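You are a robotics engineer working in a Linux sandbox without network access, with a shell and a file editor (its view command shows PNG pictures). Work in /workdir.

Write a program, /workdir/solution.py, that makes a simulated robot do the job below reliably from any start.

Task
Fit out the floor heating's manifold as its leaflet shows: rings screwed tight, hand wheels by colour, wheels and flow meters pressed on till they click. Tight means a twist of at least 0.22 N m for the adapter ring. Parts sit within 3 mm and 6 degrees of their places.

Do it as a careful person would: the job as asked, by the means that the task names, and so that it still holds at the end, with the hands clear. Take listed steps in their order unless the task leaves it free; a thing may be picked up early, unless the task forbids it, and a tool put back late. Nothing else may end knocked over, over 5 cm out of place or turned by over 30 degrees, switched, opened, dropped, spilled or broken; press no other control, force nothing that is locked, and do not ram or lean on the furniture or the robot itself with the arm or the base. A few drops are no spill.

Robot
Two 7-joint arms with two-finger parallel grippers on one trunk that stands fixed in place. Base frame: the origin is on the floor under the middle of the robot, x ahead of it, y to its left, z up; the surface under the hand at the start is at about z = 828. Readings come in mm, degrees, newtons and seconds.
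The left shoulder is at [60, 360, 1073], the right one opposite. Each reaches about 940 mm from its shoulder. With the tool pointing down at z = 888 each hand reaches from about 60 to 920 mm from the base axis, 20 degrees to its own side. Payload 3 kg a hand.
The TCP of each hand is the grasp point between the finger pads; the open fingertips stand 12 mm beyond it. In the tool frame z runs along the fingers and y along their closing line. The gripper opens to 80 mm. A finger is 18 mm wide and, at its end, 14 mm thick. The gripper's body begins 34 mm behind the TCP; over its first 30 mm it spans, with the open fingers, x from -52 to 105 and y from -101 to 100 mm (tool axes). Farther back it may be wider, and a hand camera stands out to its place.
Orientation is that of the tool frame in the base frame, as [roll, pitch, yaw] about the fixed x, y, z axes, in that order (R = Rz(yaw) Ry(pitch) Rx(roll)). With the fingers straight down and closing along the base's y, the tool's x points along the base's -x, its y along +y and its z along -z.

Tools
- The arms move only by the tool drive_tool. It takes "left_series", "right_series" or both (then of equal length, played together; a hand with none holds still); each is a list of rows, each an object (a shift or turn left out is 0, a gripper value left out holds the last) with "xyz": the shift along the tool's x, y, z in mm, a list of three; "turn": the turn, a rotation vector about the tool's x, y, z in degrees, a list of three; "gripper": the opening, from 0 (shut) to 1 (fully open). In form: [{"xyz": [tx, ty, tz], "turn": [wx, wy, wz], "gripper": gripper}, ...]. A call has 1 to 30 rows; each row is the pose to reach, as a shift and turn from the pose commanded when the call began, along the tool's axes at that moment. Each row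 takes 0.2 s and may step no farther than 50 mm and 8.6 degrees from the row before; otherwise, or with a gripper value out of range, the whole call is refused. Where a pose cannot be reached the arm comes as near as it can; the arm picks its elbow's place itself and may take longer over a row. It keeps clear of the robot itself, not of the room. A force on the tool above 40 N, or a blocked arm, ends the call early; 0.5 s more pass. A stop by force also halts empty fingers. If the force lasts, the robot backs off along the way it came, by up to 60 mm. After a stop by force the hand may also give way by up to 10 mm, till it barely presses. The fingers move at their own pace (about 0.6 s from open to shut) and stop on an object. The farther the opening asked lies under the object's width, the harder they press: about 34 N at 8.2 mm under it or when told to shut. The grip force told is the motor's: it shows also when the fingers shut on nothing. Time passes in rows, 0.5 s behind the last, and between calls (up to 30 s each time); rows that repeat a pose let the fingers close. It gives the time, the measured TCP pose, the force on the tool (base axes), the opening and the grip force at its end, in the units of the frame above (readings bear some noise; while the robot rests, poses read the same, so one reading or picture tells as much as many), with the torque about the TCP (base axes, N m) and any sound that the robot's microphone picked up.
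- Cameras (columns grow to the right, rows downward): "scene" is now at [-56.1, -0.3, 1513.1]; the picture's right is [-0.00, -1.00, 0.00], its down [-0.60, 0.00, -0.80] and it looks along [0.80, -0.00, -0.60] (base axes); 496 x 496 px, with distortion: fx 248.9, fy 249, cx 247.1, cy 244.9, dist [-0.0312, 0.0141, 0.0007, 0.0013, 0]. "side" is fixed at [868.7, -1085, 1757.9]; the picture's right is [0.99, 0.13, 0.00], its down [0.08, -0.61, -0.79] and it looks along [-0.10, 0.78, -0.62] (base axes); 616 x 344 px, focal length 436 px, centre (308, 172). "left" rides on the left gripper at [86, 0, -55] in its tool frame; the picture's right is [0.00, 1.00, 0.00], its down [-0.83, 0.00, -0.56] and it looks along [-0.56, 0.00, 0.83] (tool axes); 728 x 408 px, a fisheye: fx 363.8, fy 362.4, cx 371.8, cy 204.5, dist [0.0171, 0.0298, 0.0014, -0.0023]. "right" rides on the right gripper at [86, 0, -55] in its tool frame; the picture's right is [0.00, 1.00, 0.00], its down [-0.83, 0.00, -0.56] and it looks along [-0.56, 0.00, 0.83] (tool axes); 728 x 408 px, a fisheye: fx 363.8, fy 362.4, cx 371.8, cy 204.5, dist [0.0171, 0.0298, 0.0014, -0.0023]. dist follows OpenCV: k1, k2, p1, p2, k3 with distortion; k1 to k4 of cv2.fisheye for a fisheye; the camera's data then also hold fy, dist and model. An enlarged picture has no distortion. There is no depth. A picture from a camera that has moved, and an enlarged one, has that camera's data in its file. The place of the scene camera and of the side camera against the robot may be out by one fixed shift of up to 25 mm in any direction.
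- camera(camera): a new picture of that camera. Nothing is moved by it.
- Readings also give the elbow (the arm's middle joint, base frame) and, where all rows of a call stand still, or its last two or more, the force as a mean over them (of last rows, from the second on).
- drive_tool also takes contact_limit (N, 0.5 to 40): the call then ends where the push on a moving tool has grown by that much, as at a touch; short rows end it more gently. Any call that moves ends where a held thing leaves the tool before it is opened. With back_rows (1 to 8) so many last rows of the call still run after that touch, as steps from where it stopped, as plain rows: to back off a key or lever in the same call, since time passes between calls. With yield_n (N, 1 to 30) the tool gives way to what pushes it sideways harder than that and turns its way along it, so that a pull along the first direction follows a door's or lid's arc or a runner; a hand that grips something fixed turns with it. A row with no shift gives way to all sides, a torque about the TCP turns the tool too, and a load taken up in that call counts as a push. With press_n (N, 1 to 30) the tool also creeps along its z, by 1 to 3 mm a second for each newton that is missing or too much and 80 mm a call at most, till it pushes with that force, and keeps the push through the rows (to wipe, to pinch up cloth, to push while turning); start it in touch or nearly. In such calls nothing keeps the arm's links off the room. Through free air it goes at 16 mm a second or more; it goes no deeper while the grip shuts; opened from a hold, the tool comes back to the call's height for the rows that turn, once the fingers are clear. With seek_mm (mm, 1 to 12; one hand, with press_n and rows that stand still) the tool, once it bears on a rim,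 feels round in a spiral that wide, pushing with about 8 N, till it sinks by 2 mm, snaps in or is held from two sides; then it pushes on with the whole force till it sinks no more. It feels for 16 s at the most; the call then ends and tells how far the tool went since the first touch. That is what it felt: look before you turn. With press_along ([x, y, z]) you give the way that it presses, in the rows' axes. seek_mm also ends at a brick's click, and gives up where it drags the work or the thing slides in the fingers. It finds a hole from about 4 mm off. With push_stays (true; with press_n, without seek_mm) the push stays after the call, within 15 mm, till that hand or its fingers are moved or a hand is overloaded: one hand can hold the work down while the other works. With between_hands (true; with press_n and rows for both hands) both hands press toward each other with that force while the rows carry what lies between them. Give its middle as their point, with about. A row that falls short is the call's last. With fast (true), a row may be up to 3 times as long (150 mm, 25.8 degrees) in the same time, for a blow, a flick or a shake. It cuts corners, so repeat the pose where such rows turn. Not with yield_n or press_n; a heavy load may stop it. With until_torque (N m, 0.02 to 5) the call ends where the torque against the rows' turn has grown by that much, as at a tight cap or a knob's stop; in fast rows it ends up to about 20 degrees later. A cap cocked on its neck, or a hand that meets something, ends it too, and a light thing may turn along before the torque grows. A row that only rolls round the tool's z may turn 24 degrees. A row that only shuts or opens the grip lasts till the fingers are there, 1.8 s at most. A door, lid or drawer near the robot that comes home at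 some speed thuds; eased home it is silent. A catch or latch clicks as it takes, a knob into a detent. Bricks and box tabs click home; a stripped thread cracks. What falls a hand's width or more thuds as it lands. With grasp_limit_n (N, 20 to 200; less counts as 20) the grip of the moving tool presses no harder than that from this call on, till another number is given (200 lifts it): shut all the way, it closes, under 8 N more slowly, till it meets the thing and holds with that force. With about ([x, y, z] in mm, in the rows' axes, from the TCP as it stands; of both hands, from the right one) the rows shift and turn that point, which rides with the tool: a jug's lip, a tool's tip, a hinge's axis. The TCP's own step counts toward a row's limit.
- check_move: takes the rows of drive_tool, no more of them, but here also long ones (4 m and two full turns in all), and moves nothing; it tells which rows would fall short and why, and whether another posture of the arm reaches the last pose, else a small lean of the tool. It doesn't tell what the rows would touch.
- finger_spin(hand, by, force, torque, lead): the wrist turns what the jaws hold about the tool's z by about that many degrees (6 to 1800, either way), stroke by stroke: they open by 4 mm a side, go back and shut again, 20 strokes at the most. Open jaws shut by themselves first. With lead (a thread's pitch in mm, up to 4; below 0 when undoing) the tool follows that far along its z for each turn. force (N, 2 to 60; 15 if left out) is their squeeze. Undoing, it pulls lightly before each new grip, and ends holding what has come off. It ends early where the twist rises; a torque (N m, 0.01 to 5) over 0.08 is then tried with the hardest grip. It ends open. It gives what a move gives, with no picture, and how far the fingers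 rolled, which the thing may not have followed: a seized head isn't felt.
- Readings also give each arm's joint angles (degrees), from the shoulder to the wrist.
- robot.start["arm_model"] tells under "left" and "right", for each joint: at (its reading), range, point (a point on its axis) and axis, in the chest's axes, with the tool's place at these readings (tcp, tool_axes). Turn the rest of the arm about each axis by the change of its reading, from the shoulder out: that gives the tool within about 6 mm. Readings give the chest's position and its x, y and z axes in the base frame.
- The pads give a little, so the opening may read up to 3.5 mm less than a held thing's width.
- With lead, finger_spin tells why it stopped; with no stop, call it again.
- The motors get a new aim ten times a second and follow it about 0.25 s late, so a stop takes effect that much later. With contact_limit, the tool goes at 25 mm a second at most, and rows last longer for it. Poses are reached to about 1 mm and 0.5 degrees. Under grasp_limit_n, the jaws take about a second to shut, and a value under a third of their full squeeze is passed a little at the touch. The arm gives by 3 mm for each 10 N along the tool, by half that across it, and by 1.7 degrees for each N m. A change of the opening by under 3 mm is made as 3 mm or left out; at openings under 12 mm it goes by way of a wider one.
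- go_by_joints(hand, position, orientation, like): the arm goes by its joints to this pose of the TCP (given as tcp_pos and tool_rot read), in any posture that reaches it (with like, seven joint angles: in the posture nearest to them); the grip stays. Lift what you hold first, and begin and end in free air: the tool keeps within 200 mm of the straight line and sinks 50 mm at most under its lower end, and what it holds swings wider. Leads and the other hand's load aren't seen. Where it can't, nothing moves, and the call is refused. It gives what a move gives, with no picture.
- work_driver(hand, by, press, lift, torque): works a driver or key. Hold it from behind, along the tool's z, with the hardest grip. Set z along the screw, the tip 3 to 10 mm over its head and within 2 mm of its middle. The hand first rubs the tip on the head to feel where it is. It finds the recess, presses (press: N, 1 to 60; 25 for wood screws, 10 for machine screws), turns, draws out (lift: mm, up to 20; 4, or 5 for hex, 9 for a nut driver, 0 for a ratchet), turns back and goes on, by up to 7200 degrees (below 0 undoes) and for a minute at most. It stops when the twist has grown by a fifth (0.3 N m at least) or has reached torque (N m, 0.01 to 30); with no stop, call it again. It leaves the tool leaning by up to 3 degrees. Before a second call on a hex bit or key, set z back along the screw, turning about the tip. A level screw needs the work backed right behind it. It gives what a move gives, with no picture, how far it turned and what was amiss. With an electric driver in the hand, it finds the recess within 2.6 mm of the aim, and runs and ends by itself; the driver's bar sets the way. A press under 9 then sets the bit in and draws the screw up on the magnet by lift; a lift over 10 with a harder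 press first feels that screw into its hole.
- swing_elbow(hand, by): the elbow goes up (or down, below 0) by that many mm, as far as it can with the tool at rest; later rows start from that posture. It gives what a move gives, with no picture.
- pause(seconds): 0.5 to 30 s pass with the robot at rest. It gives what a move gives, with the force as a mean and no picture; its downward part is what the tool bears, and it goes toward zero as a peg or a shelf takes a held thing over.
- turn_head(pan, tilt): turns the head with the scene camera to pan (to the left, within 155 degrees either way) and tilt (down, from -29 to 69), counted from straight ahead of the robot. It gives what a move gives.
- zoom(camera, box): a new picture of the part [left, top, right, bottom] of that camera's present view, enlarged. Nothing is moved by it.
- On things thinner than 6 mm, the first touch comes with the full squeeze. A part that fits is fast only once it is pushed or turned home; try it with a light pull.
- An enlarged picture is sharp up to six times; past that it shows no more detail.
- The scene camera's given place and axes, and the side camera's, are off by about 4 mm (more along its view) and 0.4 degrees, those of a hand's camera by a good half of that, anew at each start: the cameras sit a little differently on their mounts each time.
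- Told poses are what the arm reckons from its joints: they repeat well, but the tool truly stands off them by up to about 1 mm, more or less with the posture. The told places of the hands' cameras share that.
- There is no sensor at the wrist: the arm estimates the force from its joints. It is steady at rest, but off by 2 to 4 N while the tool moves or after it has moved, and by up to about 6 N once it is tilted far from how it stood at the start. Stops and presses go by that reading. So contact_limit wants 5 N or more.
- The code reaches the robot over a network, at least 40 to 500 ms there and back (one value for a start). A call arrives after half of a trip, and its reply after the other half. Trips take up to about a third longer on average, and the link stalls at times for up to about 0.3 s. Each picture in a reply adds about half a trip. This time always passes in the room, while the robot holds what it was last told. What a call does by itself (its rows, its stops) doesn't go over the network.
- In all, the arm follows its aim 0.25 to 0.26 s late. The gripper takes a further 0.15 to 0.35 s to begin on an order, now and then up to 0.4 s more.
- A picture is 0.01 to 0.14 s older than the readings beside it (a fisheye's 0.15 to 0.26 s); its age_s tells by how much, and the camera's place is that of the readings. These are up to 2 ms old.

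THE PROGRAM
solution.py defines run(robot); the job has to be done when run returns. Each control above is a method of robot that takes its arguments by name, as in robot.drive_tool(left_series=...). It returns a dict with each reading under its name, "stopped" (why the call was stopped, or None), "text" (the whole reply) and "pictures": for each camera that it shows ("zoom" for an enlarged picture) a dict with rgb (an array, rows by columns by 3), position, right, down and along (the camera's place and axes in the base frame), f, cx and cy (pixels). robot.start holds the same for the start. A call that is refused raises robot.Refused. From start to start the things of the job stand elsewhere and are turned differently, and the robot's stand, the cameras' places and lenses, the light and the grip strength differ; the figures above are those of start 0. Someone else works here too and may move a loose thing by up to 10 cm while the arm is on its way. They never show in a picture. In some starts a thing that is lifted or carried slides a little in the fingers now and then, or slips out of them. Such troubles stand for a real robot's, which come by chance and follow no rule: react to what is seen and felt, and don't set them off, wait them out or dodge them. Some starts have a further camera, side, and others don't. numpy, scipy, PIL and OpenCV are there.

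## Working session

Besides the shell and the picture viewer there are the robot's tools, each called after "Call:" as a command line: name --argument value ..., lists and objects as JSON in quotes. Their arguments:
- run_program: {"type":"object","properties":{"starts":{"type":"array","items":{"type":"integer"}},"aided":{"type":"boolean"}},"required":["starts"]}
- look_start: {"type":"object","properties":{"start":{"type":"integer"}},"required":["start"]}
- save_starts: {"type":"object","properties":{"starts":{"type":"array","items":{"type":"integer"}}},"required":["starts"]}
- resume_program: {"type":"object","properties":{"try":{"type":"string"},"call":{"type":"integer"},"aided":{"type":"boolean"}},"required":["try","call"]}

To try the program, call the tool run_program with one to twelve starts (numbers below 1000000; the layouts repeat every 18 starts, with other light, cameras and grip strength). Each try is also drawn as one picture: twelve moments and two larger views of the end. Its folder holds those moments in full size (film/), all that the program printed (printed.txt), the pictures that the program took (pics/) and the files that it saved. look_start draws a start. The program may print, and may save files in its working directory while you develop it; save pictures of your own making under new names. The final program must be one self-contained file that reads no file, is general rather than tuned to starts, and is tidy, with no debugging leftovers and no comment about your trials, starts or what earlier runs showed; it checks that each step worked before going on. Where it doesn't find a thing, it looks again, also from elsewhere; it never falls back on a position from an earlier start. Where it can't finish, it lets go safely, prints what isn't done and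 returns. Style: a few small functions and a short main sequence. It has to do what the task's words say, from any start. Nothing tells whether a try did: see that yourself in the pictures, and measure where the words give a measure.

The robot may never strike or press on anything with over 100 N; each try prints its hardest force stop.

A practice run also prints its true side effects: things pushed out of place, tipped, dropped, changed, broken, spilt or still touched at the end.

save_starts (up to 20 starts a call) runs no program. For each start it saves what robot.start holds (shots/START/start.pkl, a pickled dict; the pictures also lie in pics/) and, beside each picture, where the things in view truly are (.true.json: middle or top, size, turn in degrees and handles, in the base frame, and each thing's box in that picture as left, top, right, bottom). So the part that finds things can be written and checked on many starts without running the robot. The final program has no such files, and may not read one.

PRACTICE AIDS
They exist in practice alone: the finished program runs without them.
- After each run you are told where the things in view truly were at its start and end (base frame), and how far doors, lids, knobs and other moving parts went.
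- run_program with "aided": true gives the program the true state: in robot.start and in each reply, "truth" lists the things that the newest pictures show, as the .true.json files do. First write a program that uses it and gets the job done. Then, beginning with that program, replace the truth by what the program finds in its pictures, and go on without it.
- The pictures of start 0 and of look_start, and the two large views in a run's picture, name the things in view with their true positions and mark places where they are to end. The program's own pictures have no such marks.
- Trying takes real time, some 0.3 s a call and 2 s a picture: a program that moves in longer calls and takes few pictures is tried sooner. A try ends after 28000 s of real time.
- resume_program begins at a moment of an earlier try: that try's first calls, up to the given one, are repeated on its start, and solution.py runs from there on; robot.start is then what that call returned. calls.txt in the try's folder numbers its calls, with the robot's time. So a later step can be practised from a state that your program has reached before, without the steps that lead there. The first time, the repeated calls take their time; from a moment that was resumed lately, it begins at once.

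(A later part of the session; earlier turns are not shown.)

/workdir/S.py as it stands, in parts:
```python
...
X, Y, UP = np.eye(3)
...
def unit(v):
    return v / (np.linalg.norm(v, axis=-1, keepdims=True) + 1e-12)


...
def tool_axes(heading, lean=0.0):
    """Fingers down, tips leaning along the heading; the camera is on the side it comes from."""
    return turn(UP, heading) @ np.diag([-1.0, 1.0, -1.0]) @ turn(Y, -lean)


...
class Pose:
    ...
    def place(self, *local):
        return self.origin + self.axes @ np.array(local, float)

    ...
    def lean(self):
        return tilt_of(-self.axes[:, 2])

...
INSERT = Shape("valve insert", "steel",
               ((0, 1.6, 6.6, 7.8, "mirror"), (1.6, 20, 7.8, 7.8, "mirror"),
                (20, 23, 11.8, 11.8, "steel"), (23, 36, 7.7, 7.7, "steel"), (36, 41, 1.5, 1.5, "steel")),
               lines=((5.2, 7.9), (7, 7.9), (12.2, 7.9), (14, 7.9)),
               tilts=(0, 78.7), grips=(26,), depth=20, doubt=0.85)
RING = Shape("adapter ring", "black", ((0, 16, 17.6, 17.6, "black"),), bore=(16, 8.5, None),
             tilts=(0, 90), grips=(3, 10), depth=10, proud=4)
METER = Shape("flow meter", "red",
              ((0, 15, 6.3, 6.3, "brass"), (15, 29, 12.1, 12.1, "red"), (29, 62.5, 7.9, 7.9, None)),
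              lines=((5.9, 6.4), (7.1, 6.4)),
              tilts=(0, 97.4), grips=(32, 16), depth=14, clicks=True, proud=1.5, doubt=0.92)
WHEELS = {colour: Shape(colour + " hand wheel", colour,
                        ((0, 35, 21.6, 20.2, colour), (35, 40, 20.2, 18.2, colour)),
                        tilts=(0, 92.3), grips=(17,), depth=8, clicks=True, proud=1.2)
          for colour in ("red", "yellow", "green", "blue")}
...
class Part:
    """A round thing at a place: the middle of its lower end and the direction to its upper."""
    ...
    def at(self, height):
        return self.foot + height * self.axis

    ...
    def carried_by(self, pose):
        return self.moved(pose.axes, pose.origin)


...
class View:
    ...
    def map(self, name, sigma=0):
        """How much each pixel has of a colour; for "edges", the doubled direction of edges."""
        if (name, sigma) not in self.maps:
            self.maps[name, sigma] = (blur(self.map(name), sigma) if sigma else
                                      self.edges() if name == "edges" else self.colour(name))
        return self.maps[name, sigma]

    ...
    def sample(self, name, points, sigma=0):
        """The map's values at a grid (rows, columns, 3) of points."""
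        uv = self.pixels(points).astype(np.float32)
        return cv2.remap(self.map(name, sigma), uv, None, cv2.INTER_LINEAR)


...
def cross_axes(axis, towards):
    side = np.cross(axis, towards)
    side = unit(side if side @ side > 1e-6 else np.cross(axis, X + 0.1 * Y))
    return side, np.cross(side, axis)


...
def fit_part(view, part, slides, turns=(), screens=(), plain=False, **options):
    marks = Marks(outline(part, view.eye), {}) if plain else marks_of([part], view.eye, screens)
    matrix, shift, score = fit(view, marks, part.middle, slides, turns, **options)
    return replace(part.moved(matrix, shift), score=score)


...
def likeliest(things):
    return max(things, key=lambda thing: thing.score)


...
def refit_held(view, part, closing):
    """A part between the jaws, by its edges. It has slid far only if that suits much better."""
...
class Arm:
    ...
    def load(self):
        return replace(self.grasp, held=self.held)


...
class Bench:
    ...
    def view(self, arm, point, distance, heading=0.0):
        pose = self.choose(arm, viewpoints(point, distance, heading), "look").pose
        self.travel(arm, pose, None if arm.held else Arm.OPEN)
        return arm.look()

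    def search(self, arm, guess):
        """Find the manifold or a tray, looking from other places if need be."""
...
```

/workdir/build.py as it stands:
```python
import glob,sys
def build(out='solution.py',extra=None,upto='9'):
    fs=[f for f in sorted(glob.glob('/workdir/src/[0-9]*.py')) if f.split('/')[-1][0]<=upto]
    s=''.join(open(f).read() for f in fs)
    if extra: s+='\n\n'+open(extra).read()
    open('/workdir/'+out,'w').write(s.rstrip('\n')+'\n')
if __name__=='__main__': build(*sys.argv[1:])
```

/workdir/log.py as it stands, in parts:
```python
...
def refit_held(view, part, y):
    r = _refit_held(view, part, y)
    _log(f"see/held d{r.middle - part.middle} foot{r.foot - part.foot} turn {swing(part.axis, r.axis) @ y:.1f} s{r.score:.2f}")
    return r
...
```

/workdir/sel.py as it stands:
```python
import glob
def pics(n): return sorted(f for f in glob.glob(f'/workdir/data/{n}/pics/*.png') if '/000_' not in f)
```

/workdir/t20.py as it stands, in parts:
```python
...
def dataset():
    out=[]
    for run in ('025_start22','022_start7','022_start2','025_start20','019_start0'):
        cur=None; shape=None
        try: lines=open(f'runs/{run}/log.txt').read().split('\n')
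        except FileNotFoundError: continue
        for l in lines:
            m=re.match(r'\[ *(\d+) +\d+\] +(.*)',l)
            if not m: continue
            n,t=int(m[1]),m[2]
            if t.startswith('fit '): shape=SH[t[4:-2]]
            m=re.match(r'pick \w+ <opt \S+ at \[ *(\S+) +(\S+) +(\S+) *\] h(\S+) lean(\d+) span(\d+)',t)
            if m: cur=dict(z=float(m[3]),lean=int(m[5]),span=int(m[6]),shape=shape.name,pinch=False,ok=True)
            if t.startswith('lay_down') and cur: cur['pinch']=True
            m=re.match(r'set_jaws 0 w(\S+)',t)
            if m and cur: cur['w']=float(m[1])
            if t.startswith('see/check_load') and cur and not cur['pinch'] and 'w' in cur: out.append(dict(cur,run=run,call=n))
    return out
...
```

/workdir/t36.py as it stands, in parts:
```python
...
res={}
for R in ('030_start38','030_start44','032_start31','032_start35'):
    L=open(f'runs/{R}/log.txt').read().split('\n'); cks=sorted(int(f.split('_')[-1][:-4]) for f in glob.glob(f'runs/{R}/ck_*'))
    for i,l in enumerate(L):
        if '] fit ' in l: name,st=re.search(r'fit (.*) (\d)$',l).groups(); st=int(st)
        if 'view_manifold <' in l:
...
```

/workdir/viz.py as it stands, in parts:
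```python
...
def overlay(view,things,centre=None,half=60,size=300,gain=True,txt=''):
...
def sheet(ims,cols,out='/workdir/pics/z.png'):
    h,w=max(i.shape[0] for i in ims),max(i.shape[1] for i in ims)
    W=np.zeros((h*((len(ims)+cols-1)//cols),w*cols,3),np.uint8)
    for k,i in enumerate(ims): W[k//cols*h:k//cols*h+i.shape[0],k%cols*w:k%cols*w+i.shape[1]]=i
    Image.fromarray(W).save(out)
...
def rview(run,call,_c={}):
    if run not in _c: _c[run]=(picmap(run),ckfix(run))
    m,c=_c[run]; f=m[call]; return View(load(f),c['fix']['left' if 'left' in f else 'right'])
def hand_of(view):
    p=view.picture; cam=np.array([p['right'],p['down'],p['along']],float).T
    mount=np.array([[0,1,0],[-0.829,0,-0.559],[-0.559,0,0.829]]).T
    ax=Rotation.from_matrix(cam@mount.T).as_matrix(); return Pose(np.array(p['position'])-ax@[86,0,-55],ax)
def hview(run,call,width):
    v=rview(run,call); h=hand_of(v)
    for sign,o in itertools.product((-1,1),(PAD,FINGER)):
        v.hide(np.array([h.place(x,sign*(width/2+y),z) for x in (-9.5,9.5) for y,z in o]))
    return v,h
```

View /workdir/pics/z.png

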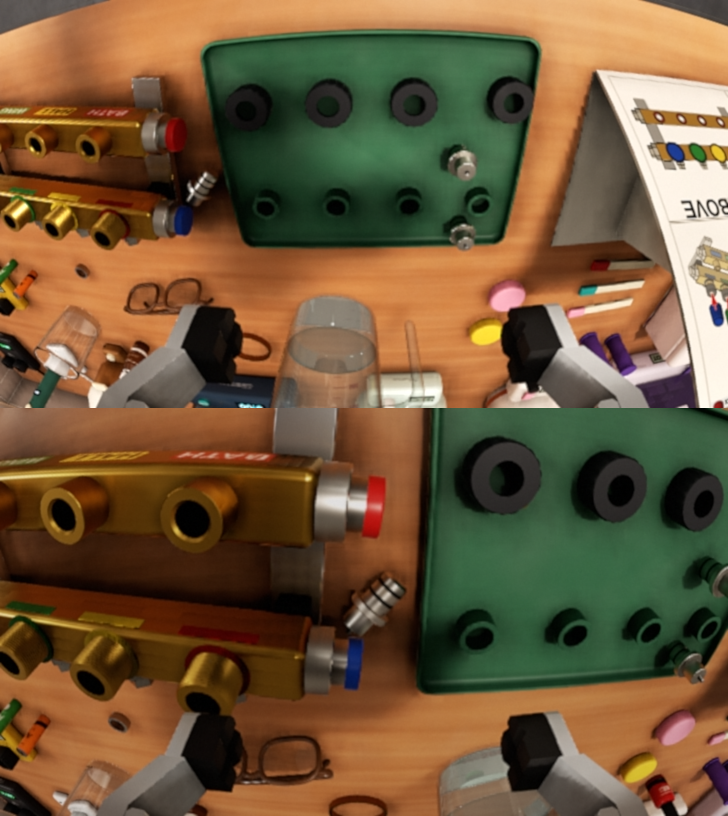

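```bash
cd /workdir && cat > t38.py <<'EOF'
from viz import *
import re,sys
SH={s.name:s for s in (INSERT,RING,METER,*WHEELS.values())}
D=[]
for R in ('030_start38','030_start44','032_start31','032_start35','033_start49','033_start62','035_start66','035_start68','035_start70','035_start63'):
    L=open(f'runs/{R}/log.txt').read().split('\n'); cur=None
    for i,l in enumerate(L):
        if '] fit ' in l: name=re.search(r'fit (.*) (\d)$',l)[1]
        if ' survey ' in l: sv=[(np.array(a.split(),float),int(t)) for a,t in re.findall(r'\[([^\[\]]*)\]t(\d+)',l)]
        if ' pick ' in l:
            a=re.search(r'at \[(.*)\] h(\S+) lean(\d+) span(\d+)',l); o=np.array(a[1].split(),float)
            up=[p for p,t in sv if t==0 and np.linalg.norm(p-o[:2])<1.5]
            cur=(o,float(a[3])) if up else None
        if 'set_jaws 0 w' in l: w=float(re.search(r' w(\S+)',l)[1])
        if 'see/held' in l and cur:
            k=int(l[1:5]); v,h=hview(R,k,w); best=None
            for sg in (1,-1):
                ax=tool_axes(0,sg*cur[1]); p=Part(SH[name],ax.T@[0,0,832-cur[0][2]],ax.T@UP).carried_by(h)
                if best is None or p.axis[2]>best.axis[2]: best=p
            d=np.array(re.search(r' d\[(.*?)\]',l)[1].split(),float)
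            D.append(dict(R=R,k=k,w=w,name=name,foot=best.foot,axis=best.axis,d=d,aim='feel_to' in L[i-1]))
pickle.dump(D,open('held_all.pkl','wb')); print(len(D))
for d in D:
    if np.linalg.norm(d['d'])>2.5: print(d['R'],d['k'],d['name'],d['d'],d['aim'])
EOF
python3 t38.py
for r in 030_start38 030_start44 032_start31 032_start35 033_start49 033_start62 035_start66 035_start68 035_start70 035_start63; do grep -A1 "see/check_aim" runs/$r/log.txt | grep -v "^--" | sed -E 's/^\[.{9}\] +//' | paste - - | cut -c1-130 | sed "s/^/$r /"; done
```

```text
233
030_start38 239 adapter ring [-1.   0.4 -2.4] False
032_start35 709 flow meter [10.6  6.  -8.3] False
035_start66 524 green hand wheel [-1.  -0.8 -2.8] False
035_start66 531 green hand wheel [-0.3 -0.2 -3.3] True
035_start66 564 blue hand wheel [ 1.   0.6 -6. ] True
035_start66 569 blue hand wheel [ 0.4  0.5 -6.2] False
035_start66 578 blue hand wheel [ 0.5  0.7 -5.9] True
035_start66 642 flow meter [ 10.4   4.  -12. ] False
035_start66 651 flow meter [  3.3   1.4 -17.1] True
030_start38 see/check_aim d[ 0.8 -0.7  0. ] turn 0.0 s1.77	feel_to True miss [-0.4  0.2 24.2] F[-0.6 -1.  -0.7]
030_start38 see/check_aim d[ 0.6 -0.3  0. ] turn 0.0 s1.75	feel_to True miss [ 0.3  0.2 23.6] F[ 0.8 -1.7 -0.6]
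030_start38 see/check_aim d[0.3 0.  0. ] turn 0.0 s1.67	feel_to True miss [ 0.  -0.3 24.1] F[ 0.9  1.  -3. ]
030_start38 see/check_aim d[0.7 0.7 0. ] turn 0.0 s1.82	feel_to True miss [ 0.3 -0.1  6.9] F[2.4 1.6 0.7]
030_start38 see/check_aim d[-3.9 -3.9  0. ] turn 0.0 s0.00	TROUBLE there is no spigot under the adapter ring
030_start38 see/check_aim d[-3.9 -3.9  0. ] turn 0.0 s0.00	TROUBLE there is no spigot under the adapter ring
030_start38 see/check_aim d[ 2.1 -1.   0. ] turn 0.0 s1.44	feel_to True miss [ 0.  -0.5 10.3] F[ 1.4 -1.9  1.7]
030_start38 see/check_aim d[1.6 1.  0. ] turn 0.0 s1.39	feel_to True miss [-0.3  0.4  9. ] F[-0.4  1.  -4.4]
030_start38 see/check_aim d[-3.9  3.6  0. ] turn 0.0 s1.57	feel_to True miss [-0.2 -0.2  8.3] F[ 1.5 -1.6  1.1]
030_start38 see/check_aim d[ 0.8 -1.   0. ] turn 0.0 s1.34	feel_to True miss [-0.  -0.2  7.7] F[ 1.1 -0.3  0.8]
030_start38 see/check_aim d[0.2 1.  0. ] turn 0.0 s1.49	feel_to True miss [0.4 0.3 7.5] F[0.9 0.4 0.4]
030_start44 see/check_aim d[-0.5 -0.5  0. ] turn 0.0 s1.87	feel_to True miss [ 0.1 -0.1  6.3] F[0.1 0.5 2.8]
030_start44 see/check_aim d[ 0.  -0.3  0. ] turn 0.0 s1.81	feel_to True miss [0.3 0.2 6.3] F[ 1.1 -0.6  2.8]
030_start44 see/check_aim d[-0.3  0.   0. ] turn 0.0 s1.81	feel_to True miss [-0.4 -0.2  7. ] F[-0.3 -0.5  2. ]
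030_start44 see/check_aim d[0. 0. 0.] turn 0.0 s1.90	feel_to True miss [ 0.1 -0.4  6.7] F[ 0.4 -0.1  1.1]
030_start44 see/check_aim d[0.5 0.8 0. ] turn 0.0 s1.27	feel_to True miss [-0.   0.   7.3] F[-0.2 -0.1  3. ]
030_start44 see/check_aim d[-0.1  1.   0. ] turn 0.0 s1.33	feel_to True miss [0.  0.2 7.4] F[0.2 0.3 1.7]
030_start44 see/check_aim d[-0.3  0.2  0. ] turn 0.0 s1.38	feel_to True miss [-0.   0.4  8. ] F[ 0.9 -0.5  1.8]
030_start44 see/check_aim d[-0.5 -0.8  0. ] turn 0.0 s1.47	feel_to True miss [ 0.3 -0.8  7.6] F[ 0.2 -0.2  1.2]
032_start31 see/check_aim d[0.5 0.6 0. ] turn 0.0 s1.78	feel_to True miss [0.2 0.2 6.8] F[0.1 1.2 1.1]
032_start31 see/check_aim d[0.5 0.5 0. ] turn 0.0 s1.73	feel_to True miss [1.  0.2 6.1] F[-0.3  2.   1.4]
032_start31 see/check_aim d[-3.9 -3.9  0. ] turn 0.0 s0.00	TROUBLE there is no spigot under the valve insert
032_start31 see/check_aim d[-3.9 -3.9  0. ] turn 0.0 s0.00	TROUBLE there is no spigot under the valve insert
032_start31 see/check_aim d[ 0.7 -0.1  0. ] turn 0.0 s1.75	feel_to True miss [ 0.7 -0.4  7.1] F[0.2 1.8 0.7]
032_start31 see/check_aim d[-3.9 -3.9  0. ] turn 0.0 s0.00	TROUBLE there is no spigot under the valve insert
032_start31 see/check_aim d[-3.9 -3.9  0. ] turn 0.0 s0.00	TROUBLE there is no spigot under the valve insert
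032_start31 see/check_aim d[-3.9 -3.9  0. ] turn 0.0 s0.00	TROUBLE there is no spigot under the valve insert
032_start31 see/check_aim d[-3.9 -3.9  0. ] turn 0.0 s0.00	TROUBLE there is no spigot under the valve insert
032_start31 see/check_aim d[-3.9 -3.9  0. ] turn 0.0 s0.00	TROUBLE there is no spigot under the valve insert
032_start31 see/check_aim d[-3.9 -3.9  0. ] turn 0.0 s0.00	TROUBLE there is no spigot under the valve insert
032_start31 see/check_aim d[-3.9 -3.9  0. ] turn 0.0 s0.00	TROUBLE there is no spigot under the valve insert
032_start31 see/check_aim d[-3.9 -3.9  0. ] turn 0.0 s0.00	TROUBLE there is no spigot under the valve insert
032_start35 see/check_aim d[ 0.3 -0.5  0. ] turn 0.0 s1.73	feel_to True miss [ 0.1 -0.3  6.8] F[-0.6 -0.2 -0.9]
032_start35 see/check_aim d[-0.2 -0.3  0. ] turn 0.0 s1.68	feel_to True miss [-0.  -0.3 24.5] F[-0.3 -1.9 -1.9]
032_start35 see/check_aim d[-0.4 -0.2  0. ] turn 0.0 s1.71	feel_to True miss [ 0.5 -0.2  8.1] F[-0.3 -0.5 -1.5]
032_start35 see/check_aim d[-3.9 -3.9  0. ] turn 0.0 s0.00	TROUBLE there is no spigot under the valve insert
032_start35 see/check_aim d[-3.9 -3.9  0. ] turn 0.0 s0.00	TROUBLE there is no spigot under the valve insert
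032_start35 see/check_aim d[-0.1 -0.3  0. ] turn 0.0 s1.73	feel_to True miss [-0.1 -0.3  7.1] F[-0.2 -1.7 -1.7]
033_start49 see/check_aim d[ 0.5 -0.2  0. ] turn 0.0 s1.75	feel_to True miss [ 0.3 -0.3  7.4] F[0.1 0.9 0.3]
033_start49 see/check_aim d[-0.1 -0.3  0. ] turn 0.0 s1.69	feel_to True miss [ 0.4 -0.5  8. ] F[-1.2 -0.6 -0.5]
033_start49 see/check_aim d[ 2.2 -0.6  0. ] turn 0.0 s1.57	feel_to True miss [ 0.9 -0.7  6.7] F[1.4 0.6 0.3]
033_start62 see/check_aim d[-0.6  0.6  0. ] turn 0.0 s1.82	feel_to True miss [ 0.1 -0.4  6.6] F[-1.8  1.8  1.7]
033_start62 see/check_aim d[0.2 0.7 0. ] turn 0.0 s1.85	feel_to True miss [ 0.1 -0.1  6.9] F[-0.8  1.1  1.2]
033_start62 see/check_aim d[-0.1  0.2  0. ] turn 0.0 s1.92	feel_to True miss [-0.3 -0.1  6.9] F[-1.4  1.   1.9]
033_start62 see/check_aim d[-0.7  0.   0. ] turn 0.0 s1.83	feel_to True miss [ 0.3 -0.9  6.6] F[-1.4  1.   1.2]
035_start66 see/check_aim d[-1.  -0.5  0. ] turn 0.0 s1.88	feel_to True miss [-0.4 -0.7  6.6] F[ 0.5  1.  -0.8]
035_start66 see/check_aim d[-0.8  1.2  0. ] turn 0.0 s1.78	feel_to True miss [ 0.5  0.3 23.9] F[ 0.7  1.4 -2.1]
035_start66 see/check_aim d[-0.3 -0.2  0. ] turn 0.0 s1.87	feel_to True miss [ 0.3 -0.4  6.2] F[ 1.5 -0.1  0.8]
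035_start66 see/check_aim d[ 0.2 -0.7  0. ] turn 0.0 s1.90	feel_to True miss [ 0.8 -0.9  6.3] F[ 1.   1.3 -0.1]
035_start68 see/check_aim d[-3.9  2.3  0. ] turn 0.0 s1.31	feel_to True miss [ 0.  -0.1 24. ] F[0.7 0.4 0. ]
035_start68 see/check_aim d[-2.2  1.5  0. ] turn 0.0 s1.80	feel_to True miss [ 0.4 -0.9 25.8] F[ 0.7 -0.4  0.3]
035_start68 see/check_aim d[-0.8  1.8  0. ] turn 0.0 s1.85	feel_to True miss [-0.  -0.4 25.5] F[1.2 0.3 2.3]
035_start68 see/check_aim d[-1.   1.3  0. ] turn 0.0 s1.77	feel_to True miss [-0.8 -0.1  6.3] F[0.8 0.  2.1]
035_start68 see/check_aim d[-1.2  1.2  0. ] turn 0.0 s1.86	feel_to True miss [-0.9 -0.3  7.4] F[-0.2  0.2  1.7]
035_start70 see/check_aim d[-0.1  0.3  0. ] turn 0.0 s1.87	feel_to True miss [ 0.1  0.7 23.2] F[-0.4 -0.3 -1.4]
035_start70 see/check_aim d[0.1 1.2 0. ] turn 0.0 s1.90	feel_to True miss [0.1 0.6 7.5] F[ 1.5 -1.2  0.6]
035_start70 see/check_aim d[-0.1  1.5  0. ] turn 0.0 s1.89	feel_to True miss [0.5 0.2 6.7] F[-0.9 -0.9  1. ]
035_start63 see/check_aim d[-1.5 -0.3  0. ] turn 0.0 s1.73	feel_to True miss [-0.9 -0.8  6.7] F[-2.2  1.1  1.7]
035_start63 see/check_aim d[-1.  -0.1  0. ] turn 0.0 s1.81	feel_to True miss [-0.6 -0.7  6.1] F[-2.   0.2  2.3]
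035_start63 see/check_aim d[ 0.3 -0.5  0. ] turn 0.0 s1.81	feel_to True miss [-0.1 -0.7  6.8] F[-1.1 -0.1  0.3]
035_start63 see/check_aim d[-0.1 -0.5  0. ] turn 0.0 s1.72	feel_to True miss [ 0.  -0.5  6.9] F[-0.1 -3.6  1.6]
```

```bash
cd /workdir && cat > t39.py <<'EOF'
from viz import *
SH={s.name:s for s in (INSERT,RING,METER,*WHEELS.values())}
D=pickle.load(open('held_all.pkl','rb')); ims=[]
for d in D:
    if (d['R'],d['k']) in (('035_start66',642),('035_start66',644),('035_start66',651),('032_start35',709)):
        v,h=hview(d['R'],d['k'],d['w']); p=Part(SH[d['name']],d['foot'],d['axis'])
        s=refit_held(v,p,h.axes[:,1])
        ims+=[overlay(v,[],p.middle,45,330,txt=f"{d['k']}"),overlay(v,[s],p.middle,45,330,txt=f"{s.score:.2f} {s.middle-p.middle}")]
sheet(ims,4)
EOF
python3 t39.py; grep calibrate runs/035_start6[68]/log.txt runs/035_start70/log.txt runs/035_start63/log.txt
```

```text
runs/035_start66/log.txt:[  11   24] calibrate [-1.8  0.4 -0.1  0.   0.  -0. ]
runs/035_start66/log.txt:[  20   42] calibrate [ 0.5 -0.7 -2.7  0.1 -0.4 -0. ]
runs/035_start68/log.txt:[  11   24] calibrate [-0.2  0.5  1.3  0.1  0.   0.1]
runs/035_start68/log.txt:[  20   40] calibrate [4.7 0.4 1.4 0.4 0.1 0. ]
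runs/035_start70/log.txt:[  11   23] calibrate [ 0.2 -0.5 -1.5 -0.  -0.1 -0.2]
runs/035_start70/log.txt:[  20   41] calibrate [ 0.5 -1.   2.4 -0.  -0.  -0.4]
runs/035_start63/log.txt:[  11   24] calibrate [ 1.8  2.7 -3.2  0.  -0.1 -0.1]
runs/035_start63/log.txt:[  20   43] calibrate [ 2.4 -1.5  1.4  0.3 -0.2  0.4]
```

View /workdir/pics/z.png

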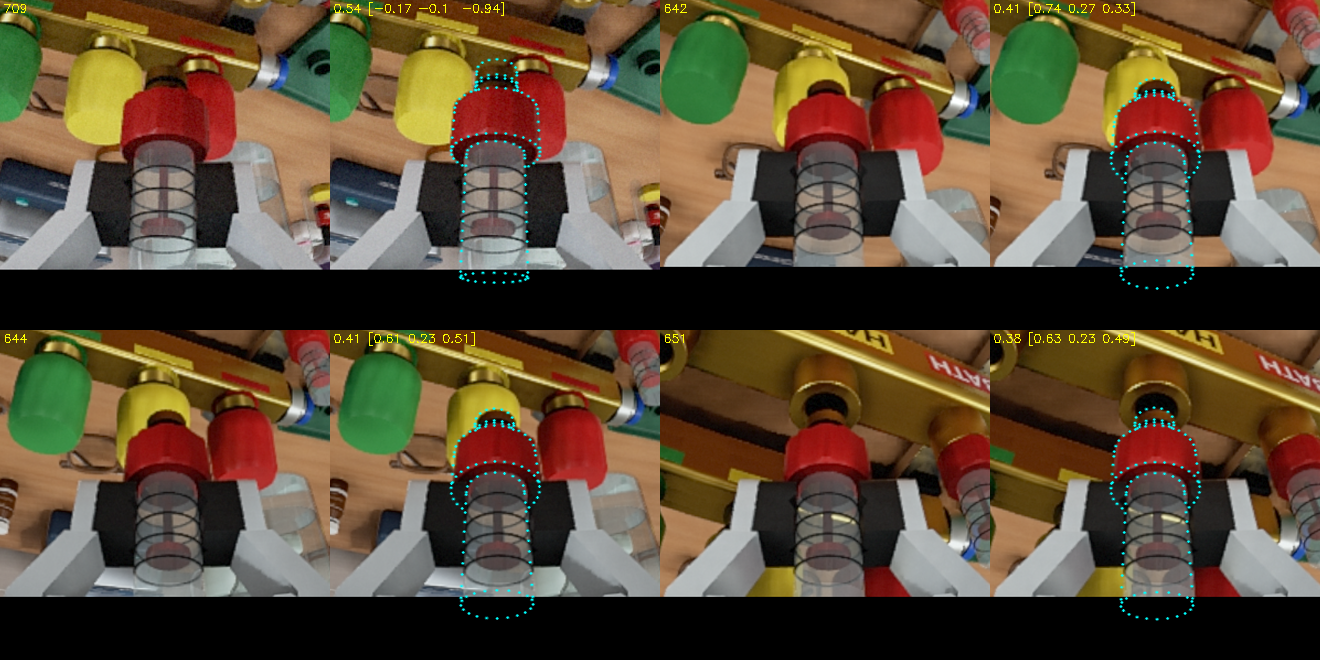

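```bash
cd /workdir && cat > t40.py <<'EOF'
from viz import *
SH={s.name:s for s in (INSERT,RING,METER,*WHEELS.values())}
D=[d for d in pickle.load(open('held_all.pkl','rb')) if d['name']=='flow meter']
print(len(D)); H=np.arange(28,66,.5); S=[]
for d in D:
    v,h=hview(d['R'],d['k'],d['w']); p=Part(METER,d['foot'],d['axis'])
    ray=unit(p.middle-v.eye); y=h.axes[:,1]
    s=fit_part(v,p,[2.5*ray,4*np.cross(y,ray)],[7*y],plain=True,stiffness=.15)
    side,front=cross_axes(s.axis,v.eye-s.middle); a=np.radians(np.linspace(-50,50,15))[:,None]
    g=v.rgb.mean(2); v.maps['g',0]=g
    S.append([v.sample('g',(s.at(hh)+7.9*(np.cos(a)*front+np.sin(a)*side))[None])[0].mean() for hh in H])
S=np.array(S); S/=S[:,:30].mean(1,keepdims=True)
print(' '.join(f'{h}:{m:.2f}' for h,m in zip(H,np.median(S,0))))
EOF
python3 t40.py
```

```text
31
28.0:0.44 28.5:0.62 29.0:0.92 29.5:1.05 30.0:1.04 30.5:1.01 31.0:1.00 31.5:1.00 32.0:0.99 32.5:0.97 33.0:0.97 33.5:0.94 34.0:0.94 34.5:0.93 35.0:0.91 35.5:0.67 36.0:0.48 36.5:0.85 37.0:0.98 37.5:1.03 38.0:1.07 38.5:1.11 39.0:1.20 39.5:1.29 40.0:1.39 40.5:1.48 41.0:1.49 41.5:1.13 42.0:0.65 42.5:1.16 43.0:1.56 43.5:1.61 44.0:1.60 44.5:1.59 45.0:1.56 45.5:1.57 46.0:1.55 46.5:1.51 47.0:1.48 47.5:1.25 48.0:0.69 48.5:1.23 49.0:1.49 49.5:1.49 50.0:1.44 50.5:1.40 51.0:1.32 51.5:1.28 52.0:1.25 52.5:1.17 53.0:1.16 53.5:1.02 54.0:0.59 54.5:1.09 55.0:1.35 55.5:1.46 56.0:1.55 56.5:1.55 57.0:1.63 57.5:1.71 58.0:1.83 58.5:1.85 59.0:1.85 59.5:1.88 60.0:1.92 60.5:1.96 61.0:2.02 61.5:2.01 62.0:1.93 62.5:0.77 63.0:0.00 63.5:0.00 64.0:0.00 64.5:0.00 65.0:0.00 65.5:0.00
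```

```bash
cd /workdir && cat > t41.py <<'EOF'
from viz import *
import sys
M2=replace(METER,lines=METER.lines+tuple((h,7.9) for h in (36,42,48,54)))
SH={s.name:s for s in (INSERT,RING,METER,*WHEELS.values())}
D=pickle.load(open('held_all.pkl','rb'))
def cands(view,part,closing):
    ray = unit(part.middle - view.eye); across = np.cross(closing, ray)
    near = fit_part(view, part, [2.5 * ray, 4 * across], [7 * closing], plain=True, stiffness=0.15)
    far = [fit_part(view, replace(part, foot=part.foot + a * ray + b * across),[4 * ray, 2.5 * across], [15 * closing], plain=True, finest=0.3) for a in (-10, 0, 10) for b in (-8, -4, 0, 4, 8)]
    side=np.cross(closing,part.axis)
    slid=[fit_part(view, replace(part, foot=part.at(a)+b*side), [2.5*ray, 2.5*across], [7*closing], plain=True, stiffness=0.05) for a in (-9,-6,-3,0,3,6) for b in (-3,0,3)]
    return [[(*(p.foot-part.foot)@np.array([part.axis,side]).T,p.score) for p in ps] for ps in ([near],far,slid)]
out=[]
for d in D[int(sys.argv[1])::2]:
    v,h=hview(d['R'],d['k'],d['w']); y=h.axes[:,1]
    for sh in [SH[d['name']]]+[M2]*(d['name']=='flow meter'):
        p=Part(sh,d['foot'],d['axis'])
        out.append(dict(d,kind=sh.name.split()[-1]+'2'*(sh is M2),res=[cands(v,replace(p,foot=p.at(a)+b*np.cross(y,p.axis)),y) for a,b in ((0,0),(6,0),(0,4))]))
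pickle.dump(out,open(f'held_res{sys.argv[1]}.pkl','wb'))
EOF
(python3 t41.py 0 & sleep 2; python3 t41.py 1; wait) 2>&1 | tail; cat > t42.py <<'EOF'
import pickle,numpy as np
np.set_printoptions(precision=1,suppress=True,linewidth=200)
O=sum((pickle.load(open(f'held_res{i}.pkl','rb')) for i in (0,1)),[])
def old(r):
    n=r[0][0]; f=max(r[1],key=lambda c:c[2]); return f if f[2]>n[2]+.16 else n
def new(r,m=.1):
    n=r[0][0]; f=max(r[2],key=lambda c:c[2]); return f if f[2]>n[2]+m else n
for name,f in (('old',old),('new.1',new),('new.05',lambda r:new(r,.05))):
  print(name)
  for kind in ('insert','ring','wheel','meter','meter2'):
    S=[o for o in O if o['kind']==kind and not (o['R']=='035_start66' and kind=='wheel' and o['k']>520)]
    line=f'  {kind:7s}{len(S)} sc{np.median([o["res"][0][0][0][2] for o in S]):.2f}'
    for j,t in enumerate(((0,0),(-6,0),(0,-4))):
        E=np.array([f(o['res'][j])[:2] for o in S])-t
        line+=f' | ax {np.median(E[:,0]):+.1f} p90 {np.percentile(abs(E[:,0]),90):.1f} max {abs(E[:,0]).max():.1f}; lat {np.median(E[:,1]):+.1f} p90 {np.percentile(abs(E[:,1]),90):.1f} max {abs(E[:,1]).max():.1f}'
    print(line)
EOF
python3 t42.py
```

```text
old
  insert 81 sc0.61 | ax -0.4 p90 0.9 max 1.5; lat -0.5 p90 1.4 max 1.9 | ax -0.4 p90 3.6 max 8.4; lat -1.1 p90 2.8 max 8.2 | ax -1.9 p90 2.6 max 3.1; lat +1.4 p90 3.0 max 4.5
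  ring   71 sc0.73 | ax -0.3 p90 1.0 max 3.3; lat -0.3 p90 0.8 max 6.7 | ax -0.4 p90 2.8 max 5.4; lat -0.2 p90 4.4 max 17.3 | ax -1.3 p90 2.2 max 9.0; lat +2.3 p90 3.9 max 15.9
  wheel  44 sc0.60 | ax -0.3 p90 1.0 max 2.0; lat -0.5 p90 1.0 max 1.4 | ax -0.4 p90 1.3 max 4.7; lat -0.5 p90 1.2 max 1.6 | ax -0.7 p90 2.1 max 4.0; lat -0.0 p90 3.1 max 4.5
  meter  31 sc0.49 | ax -0.0 p90 0.6 max 0.9; lat +0.1 p90 1.2 max 1.6 | ax +2.5 p90 4.2 max 5.1; lat -1.8 p90 2.6 max 5.6 | ax -1.9 p90 2.3 max 2.5; lat +1.7 p90 2.4 max 2.8
  meter2 31 sc0.53 | ax +0.2 p90 0.7 max 0.8; lat -0.4 p90 1.4 max 2.1 | ax -0.7 p90 3.7 max 5.6; lat -1.1 p90 2.5 max 4.1 | ax -1.6 p90 2.2 max 2.5; lat +1.4 p90 2.1 max 3.0
new.1
  insert 81 sc0.61 | ax -0.4 p90 0.9 max 1.5; lat -0.5 p90 1.4 max 1.9 | ax -0.5 p90 3.0 max 8.0; lat -1.1 p90 2.7 max 3.5 | ax -1.9 p90 2.5 max 3.1; lat +1.4 p90 3.0 max 4.5
  ring   71 sc0.73 | ax -0.3 p90 1.4 max 7.9; lat -0.3 p90 0.8 max 3.8 | ax -0.6 p90 2.5 max 3.5; lat -0.2 p90 3.6 max 4.5 | ax -1.2 p90 2.5 max 8.0; lat +1.9 p90 3.5 max 4.7
  wheel  44 sc0.60 | ax -0.3 p90 1.0 max 3.7; lat -0.5 p90 0.9 max 1.3 | ax -0.4 p90 1.3 max 3.7; lat -0.5 p90 1.1 max 1.6 | ax -0.6 p90 2.1 max 4.2; lat -0.3 p90 1.2 max 4.0
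  meter  31 sc0.49 | ax -0.0 p90 0.7 max 11.8; lat +0.1 p90 1.2 max 5.2 | ax +2.5 p90 3.3 max 3.8; lat -1.7 p90 2.4 max 3.9 | ax -1.9 p90 2.3 max 2.5; lat +1.7 p90 2.4 max 2.8
  meter2 31 sc0.53 | ax +0.2 p90 0.7 max 0.8; lat -0.4 p90 1.4 max 2.1 | ax -0.2 p90 3.0 max 3.3; lat -0.9 p90 2.4 max 3.2 | ax -1.6 p90 2.0 max 2.5; lat +1.3 p90 2.4 max 3.0
new.05
  insert 81 sc0.61 | ax -0.4 p90 1.0 max 5.4; lat -0.5 p90 1.3 max 1.9 | ax -0.6 p90 2.0 max 8.0; lat -0.6 p90 2.4 max 3.5 | ax -1.1 p90 2.3 max 7.5; lat +1.0 p90 3.4 max 7.6
  ring   71 sc0.73 | ax -0.4 p90 2.8 max 7.9; lat -0.3 p90 1.2 max 4.4 | ax -0.6 p90 2.5 max 3.5; lat -0.2 p90 3.6 max 4.5 | ax -0.7 p90 3.0 max 8.0; lat +0.3 p90 3.9 max 8.5
  wheel  44 sc0.60 | ax -0.3 p90 1.0 max 3.7; lat -0.5 p90 1.0 max 1.7 | ax -0.4 p90 1.3 max 3.7; lat -0.5 p90 1.1 max 1.6 | ax -0.5 p90 1.4 max 4.2; lat -0.4 p90 0.9 max 1.4
  meter  31 sc0.49 | ax -0.2 p90 4.1 max 11.8; lat +0.1 p90 2.8 max 5.2 | ax -1.0 p90 3.3 max 3.8; lat -0.5 p90 3.0 max 3.9 | ax -2.1 p90 5.9 max 6.4; lat +1.9 p90 3.6 max 6.5
  meter2 31 sc0.53 | ax +0.2 p90 0.7 max 0.8; lat -0.4 p90 1.4 max 2.1 | ax -0.4 p90 2.8 max 3.3; lat -0.6 p90 2.6 max 3.5 | ax -1.4 p90 2.0 max 2.5; lat +0.9 p90 2.4 max 3.0
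```

```bash
cd /workdir && cat > t41.py <<'EOF'
from viz import *
import sys
M2=replace(METER,lines=METER.lines+tuple((h,7.9) for h in (36,42,48,54)))
SH={s.name:s for s in (INSERT,RING,M2,*WHEELS.values())}
D=pickle.load(open('held_all.pkl','rb'))
def cands(view,part,closing):
    ray = unit(part.middle - view.eye); across = np.cross(closing, ray); side=np.cross(closing,part.axis)
    def near(p): return fit_part(view, p, [2.5 * ray, 4 * across], [7 * closing], plain=True, stiffness=0.15)
    starts=[fit_part(view, replace(part,foot=part.at(a)),[1.5*part.axis],plain=True) for a in (-12,-9,-6,-4,4,7)]
    slid=near(likeliest(starts))
    return [(*(p.foot-part.foot)@np.array([part.axis,side]).T,p.score) for p in (near(part),slid,likeliest(starts),fit_part(view,part,[1.5*part.axis],plain=True))]
out=[]
for d in D[int(sys.argv[1])::2]:
    v,h=hview(d['R'],d['k'],d['w']); y=h.axes[:,1]; sh=SH[d['name']]
    p=Part(sh,d['foot'],d['axis'])
    out.append(dict(d,kind=sh.name.split()[-1],res=[cands(v,replace(p,foot=p.at(a)+b*np.cross(y,p.axis)),y) for a,b in ((0,0),(6,0),(0,4))]))
pickle.dump(out,open(f'held_res{sys.argv[1]}.pkl','wb'))
EOF
(python3 t41.py 0 & sleep 2; python3 t41.py 1; wait) 2>&1 | tail; cat > t42.py <<'EOF'
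import pickle,numpy as np
np.set_printoptions(precision=1,suppress=True,linewidth=200)
O=sum((pickle.load(open(f'held_res{i}.pkl','rb')) for i in (0,1)),[])
for name,f in [(f'm{m}',lambda r,m=m: r[1] if r[1][2]>r[0][2]+m else r[0]) for m in (.06,.02)]+[(f'1d{m}',lambda r,m=m: r[1] if r[2][2]>r[3][2]+m and r[1][2]>r[0][2]-.03 else r[0]) for m in (.05,.12)]:
  print(name)
  for kind in ('insert','ring','wheel','meter'):
    S=[o for o in O if o['kind']==kind and not (o['R']=='035_start66' and kind=='wheel' and o['k']>520)]
    line=f'  {kind:7s}{len(S)}'
    for j,t in enumerate(((0,0),(-6,0),(0,-4))):
        E=np.array([f(o['res'][j])[:2] for o in S])-t
        line+=f' | ax {np.median(E[:,0]):+.1f} p90 {np.percentile(abs(E[:,0]),90):.1f} max {abs(E[:,0]).max():.1f}; lat {np.median(E[:,1]):+.1f} p90 {np.percentile(abs(E[:,1]),90):.1f} max {abs(E[:,1]).max():.1f}'
    print(line)
for o in O:
    if o['R']=='035_start66' and o['kind']=='wheel' and o['k']>520: print(o['k'],np.round(o['res'][0],2).tolist())
EOF
python3 t42.py
```

```text
m0.06
  insert 81 | ax -0.4 p90 0.9 max 1.5; lat -0.5 p90 1.4 max 1.9 | ax -0.6 p90 2.8 max 8.0; lat -0.6 p90 2.2 max 2.8 | ax -1.9 p90 2.6 max 3.1; lat +1.5 p90 3.0 max 4.5
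  ring   71 | ax -0.3 p90 1.3 max 3.3; lat -0.3 p90 0.8 max 3.2 | ax -0.4 p90 2.8 max 8.3; lat -0.2 p90 1.0 max 1.8 | ax -1.3 p90 2.2 max 3.6; lat +2.5 p90 3.8 max 5.6
  wheel  44 | ax -0.3 p90 1.0 max 4.0; lat -0.5 p90 0.9 max 1.3 | ax -0.3 p90 1.1 max 4.0; lat -0.5 p90 0.9 max 1.2 | ax -1.2 p90 2.1 max 7.3; lat +3.1 p90 4.2 max 4.5
  meter  31 | ax +0.2 p90 0.7 max 0.8; lat -0.4 p90 1.4 max 2.1 | ax +0.5 p90 2.8 max 3.2; lat -0.6 p90 1.6 max 2.1 | ax -1.6 p90 2.2 max 2.5; lat +1.4 p90 2.1 max 3.0
m0.02
  insert 81 | ax -0.4 p90 0.9 max 8.1; lat -0.5 p90 1.4 max 1.9 | ax -0.6 p90 1.4 max 8.0; lat -0.4 p90 1.0 max 1.5 | ax -1.9 p90 2.7 max 14.3; lat +1.5 p90 3.0 max 4.5
  ring   71 | ax -0.3 p90 1.4 max 10.4; lat -0.3 p90 0.8 max 1.4 | ax -0.4 p90 2.5 max 8.3; lat -0.2 p90 0.8 max 1.8 | ax -1.3 p90 2.2 max 10.7; lat +2.5 p90 3.9 max 5.6
  wheel  44 | ax -0.3 p90 1.2 max 4.0; lat -0.5 p90 0.9 max 1.2 | ax -0.3 p90 1.1 max 4.0; lat -0.5 p90 0.9 max 1.2 | ax -1.3 p90 2.3 max 7.3; lat +2.9 p90 4.2 max 4.5
  meter  31 | ax +0.1 p90 0.7 max 13.0; lat -0.5 p90 1.4 max 2.1 | ax +0.4 p90 1.0 max 2.5; lat -0.4 p90 1.5 max 2.1 | ax -1.6 p90 2.5 max 3.2; lat +1.4 p90 2.2 max 3.7
1d0.05
  insert 81 | ax -0.4 p90 0.9 max 1.5; lat -0.5 p90 1.4 max 1.9 | ax -0.6 p90 1.4 max 8.0; lat -0.4 p90 1.0 max 1.5 | ax -1.9 p90 3.6 max 5.1; lat +1.9 p90 3.2 max 4.5
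  ring   71 | ax -0.3 p90 1.4 max 10.4; lat -0.3 p90 0.8 max 1.4 | ax -0.4 p90 2.5 max 8.3; lat -0.2 p90 0.6 max 1.6 | ax -1.3 p90 3.0 max 10.7; lat +2.7 p90 3.9 max 5.6
  wheel  44 | ax -0.3 p90 1.0 max 4.0; lat -0.5 p90 0.9 max 1.3 | ax -0.3 p90 1.1 max 4.0; lat -0.5 p90 0.9 max 1.2 | ax -1.2 p90 3.4 max 7.3; lat +3.1 p90 4.2 max 4.9
  meter  31 | ax +0.2 p90 0.7 max 0.8; lat -0.4 p90 1.4 max 2.1 | ax +0.4 p90 1.0 max 1.4; lat -0.4 p90 1.3 max 2.1 | ax -1.9 p90 4.0 max 4.5; lat +2.1 p90 2.8 max 3.1
1d0.12
  insert 81 | ax -0.4 p90 0.9 max 1.5; lat -0.5 p90 1.4 max 1.9 | ax -0.6 p90 1.7 max 8.0; lat -0.4 p90 1.0 max 1.4 | ax -1.9 p90 2.9 max 5.1; lat +1.6 p90 3.2 max 4.5
  ring   71 | ax -0.3 p90 1.0 max 10.4; lat -0.3 p90 0.8 max 1.4 | ax -0.4 p90 2.6 max 8.3; lat -0.2 p90 0.7 max 1.6 | ax -1.3 p90 3.0 max 10.7; lat +2.7 p90 3.9 max 5.6
  wheel  44 | ax -0.3 p90 1.0 max 4.0; lat -0.5 p90 0.9 max 1.3 | ax -0.3 p90 1.1 max 4.0; lat -0.5 p90 0.9 max 1.2 | ax -1.1 p90 2.4 max 7.3; lat +3.1 p90 4.1 max 4.5
  meter  31 | ax +0.2 p90 0.7 max 0.8; lat -0.4 p90 1.4 max 2.1 | ax +0.4 p90 1.0 max 1.4; lat -0.4 p90 1.3 max 2.1 | ax -1.9 p90 4.0 max 4.5; lat +1.8 p90 2.8 max 3.1
524 [[1.81, 0.83, 0.35], [-4.01, -0.24, 0.62], [-3.88, 0.0, 0.59], [2.18, 0.0, 0.34]]
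555 [[-0.75, -0.04, 0.54], [-1.2, 0.21, 0.59], [-1.66, -0.0, 0.33], [-0.5, -0.0, 0.52]]
569 [[-0.09, -0.44, 0.31], [-6.3, -0.04, 0.72], [-6.0, 0.0, 0.65], [0.8, 0.0, 0.28]]
531 [[1.19, 0.42, 0.38], [-4.11, -0.29, 0.66], [-3.98, -0.0, 0.6], [2.18, -0.0, 0.35]]
564 [[-0.34, -0.34, 0.34], [-6.47, -0.15, 0.69], [-6.12, -0.0, 0.6], [0.92, 0.0, 0.3]]
578 [[-0.1, -0.23, 0.31], [-6.19, -0.13, 0.66], [-5.92, -0.0, 0.63], [0.88, -0.0, 0.29]]
```

```bash
cd /workdir && python3 -c "
from viz import *
ims=[]
for R,k in (('035_start68',16),('035_start66',7),('035_start63',18)):
    v=rview(R,k); h=hand_of(v)
    for s in (-1,1):
        P=np.array([h.place(x,s*(40+y),z) for x in (9,-9) for y,z in ((0,-6),(0,12),(14.5,12),(14.5,-6))])
        ims.append(overlay(v,[P],h.place(0,s*50,0),28,420))
sheet(ims[::2]+ims[1::2],3)"
```

```text
(no output)
```

View /workdir/pics/z.png

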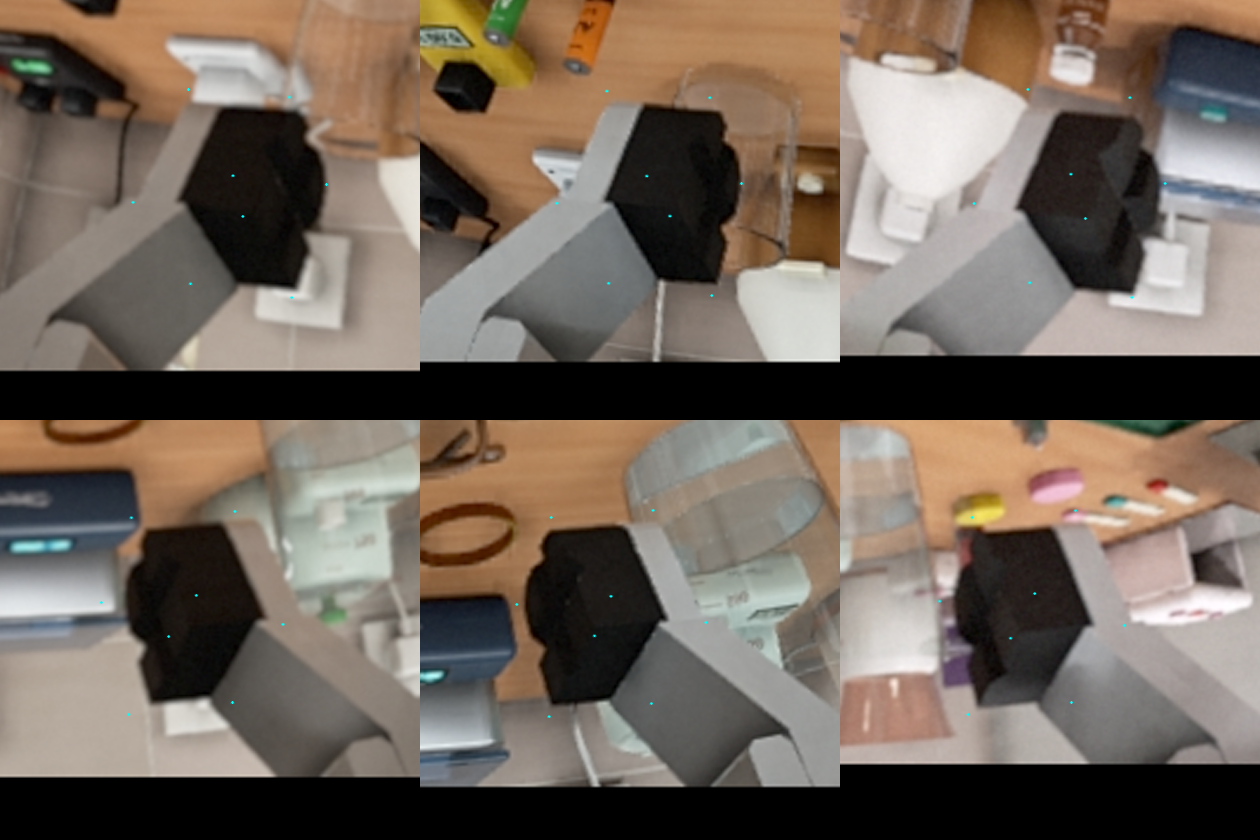

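```bash
cd /workdir && ls shots | tr '\n' ' '; python3 -c "
from viz import *
import os
for n in sorted(map(int,os.listdir('shots')))[:8]:
    s=pickle.load(open(f'shots/{n}/start.pkl','rb'))
    for side in ('left','right'):
        p=s['pictures'][side]; ax=Rotation.from_euler('xyz',s[side+'_tool_rot'],degrees=True).as_matrix()
        print(n,side,(np.array(p['position'])-s[side+'_tcp_pos'])@ax,(np.array(p['along'])@ax).round(3)*100,(np.array(p['right'])@ax).round(3)*100,p['f'],p['cx'],p['cy'],s[side+'_width'])
"; cat dev.py | head -20; cat sel.py | head; ls data | head -30; ls data/0
```

```text
0 1 10 11 12 13 14 15 16 17 2 3 4 5 6 7 8 9 0 left [ 85.3   -0.05 -54.9 ] [-56.2   0.1  82.7] [  0.1 100.   -0. ] 363.8 371.8 204.5 80.0
0 right [ 85.7   0.4 -55.1] [-56.2   0.   82.7] [  0.1 100.    0. ] 363.8 371.8 204.5 80.0
1 left [ 85.6   0.5 -54.5] [-56.3  -0.   82.7] [ -0. 100.   0.] 363.8 371.8 204.5 80.0
1 right [ 85.6   0.4 -55. ] [-56.3  -0.   82.7] [  0. 100.   0.] 363.8 371.8 204.5 80.0
2 left [ 85.5   0.4 -54.5] [-56.3   0.   82.7] [ -0.1 100.   -0.1] 363.8 371.8 204.5 79.9
2 right [ 85.9    0.25 -54.95] [-56.3   0.1  82.6] [ -0.1 100.   -0.2] 363.8 371.8 204.5 79.9
3 left [ 86.   -0.  -54.8] [-56.2   0.1  82.7] [  0.  100.   -0.1] 363.8 371.8 204.5 80.0
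3 right [ 85.6  -0.3 -54.8] [-56.2  -0.   82.7] [ -0.1 100.   -0. ] 363.8 371.8 204.5 80.0
4 left [ 85.5    0.25 -54.6 ] [-56.2   0.1  82.7] [  0.  100.   -0.1] 363.8 371.8 204.5 80.0
4 right [ 86.    0.4 -55.4] [-56.2   0.1  82.7] [ -0.1 100.   -0.1] 363.8 371.8 204.5 80.0
5 left [ 85.4   -0.05 -54.7 ] [-56.3  -0.   82.6] [ -0. 100.   0.] 363.8 371.8 204.5 80.0
5 right [ 85.2   0.4 -55.2] [-56.3  -0.   82.7] [  0.  100.    0.1] 363.8 371.8 204.5 80.0
6 left [ 85.7  -0.3 -54.6] [-56.2   0.   82.7] [ -0.  100.   -0.1] 363.8 371.8 204.5 79.9
6 right [ 85.1  -0.2 -55.1] [-56.1   0.1  82.8] [  0. 100.  -0.] 363.8 371.8 204.5 79.9
7 left [ 86.1   -0.25 -54.75] [-56.3   0.   82.6] [  0.1 100.    0. ] 363.8 371.8 204.5 80.0
7 right [ 85.6   -0.35 -54.95] [-56.2  -0.1  82.7] [ -0.  100.    0.1] 363.8 371.8 204.5 80.0
import numpy as np, time
from scipy.spatial.transform import Rotation as Rot

def rot_of(rpy): return Rot.from_euler('xyz', rpy, degrees=True).as_matrix()
def down(yaw=0., tilt=0., roll=0.):
    return Rot.from_euler('z', yaw, degrees=True).as_matrix() @ np.diag([-1.,1,-1]) @ Rot.from_euler('yx', [tilt, roll], degrees=True).as_matrix()
class H:
    def __init__(s, robot):
        s.robot=robot; s.last=dict(robot.start)
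    def note(s,r):
        s.last.update({k:v for k,v in r.items()}); return r
    def pose(s,h): return np.array(s.last[h+'_tcp_pos'],float), rot_of(s.last[h+'_tool_rot'])
    def move(s,h,p,R=None,grip=None,step=40,**kw):
        p0,R0=s.pose(h)
        if R is None: R=R0
        d=R0.T@(np.array(p,float)-p0); w=Rot.from_matrix(R0.T@R).as_rotvec(degrees=True)
        n=int(max(1,np.ceil(np.linalg.norm(d)/step),np.ceil(np.linalg.norm(w)/8)))
        rows=[dict(xyz=list(d*k/n),turn=list(w*k/n)) for k in range(1,n+1)]
        if grip is not None:
            for r in rows: r['gripper']=grip
import glob
def pics(n): return sorted(f for f in glob.glob(f'/workdir/data/{n}/pics/*.png') if '/000_' not in f)
0
1
10
11
12
13
14
15
16
17
2
3
4
5
6
7
8
9
calls.txt
film
film.png
pics
printed.txt
solution.py
truth.json
```

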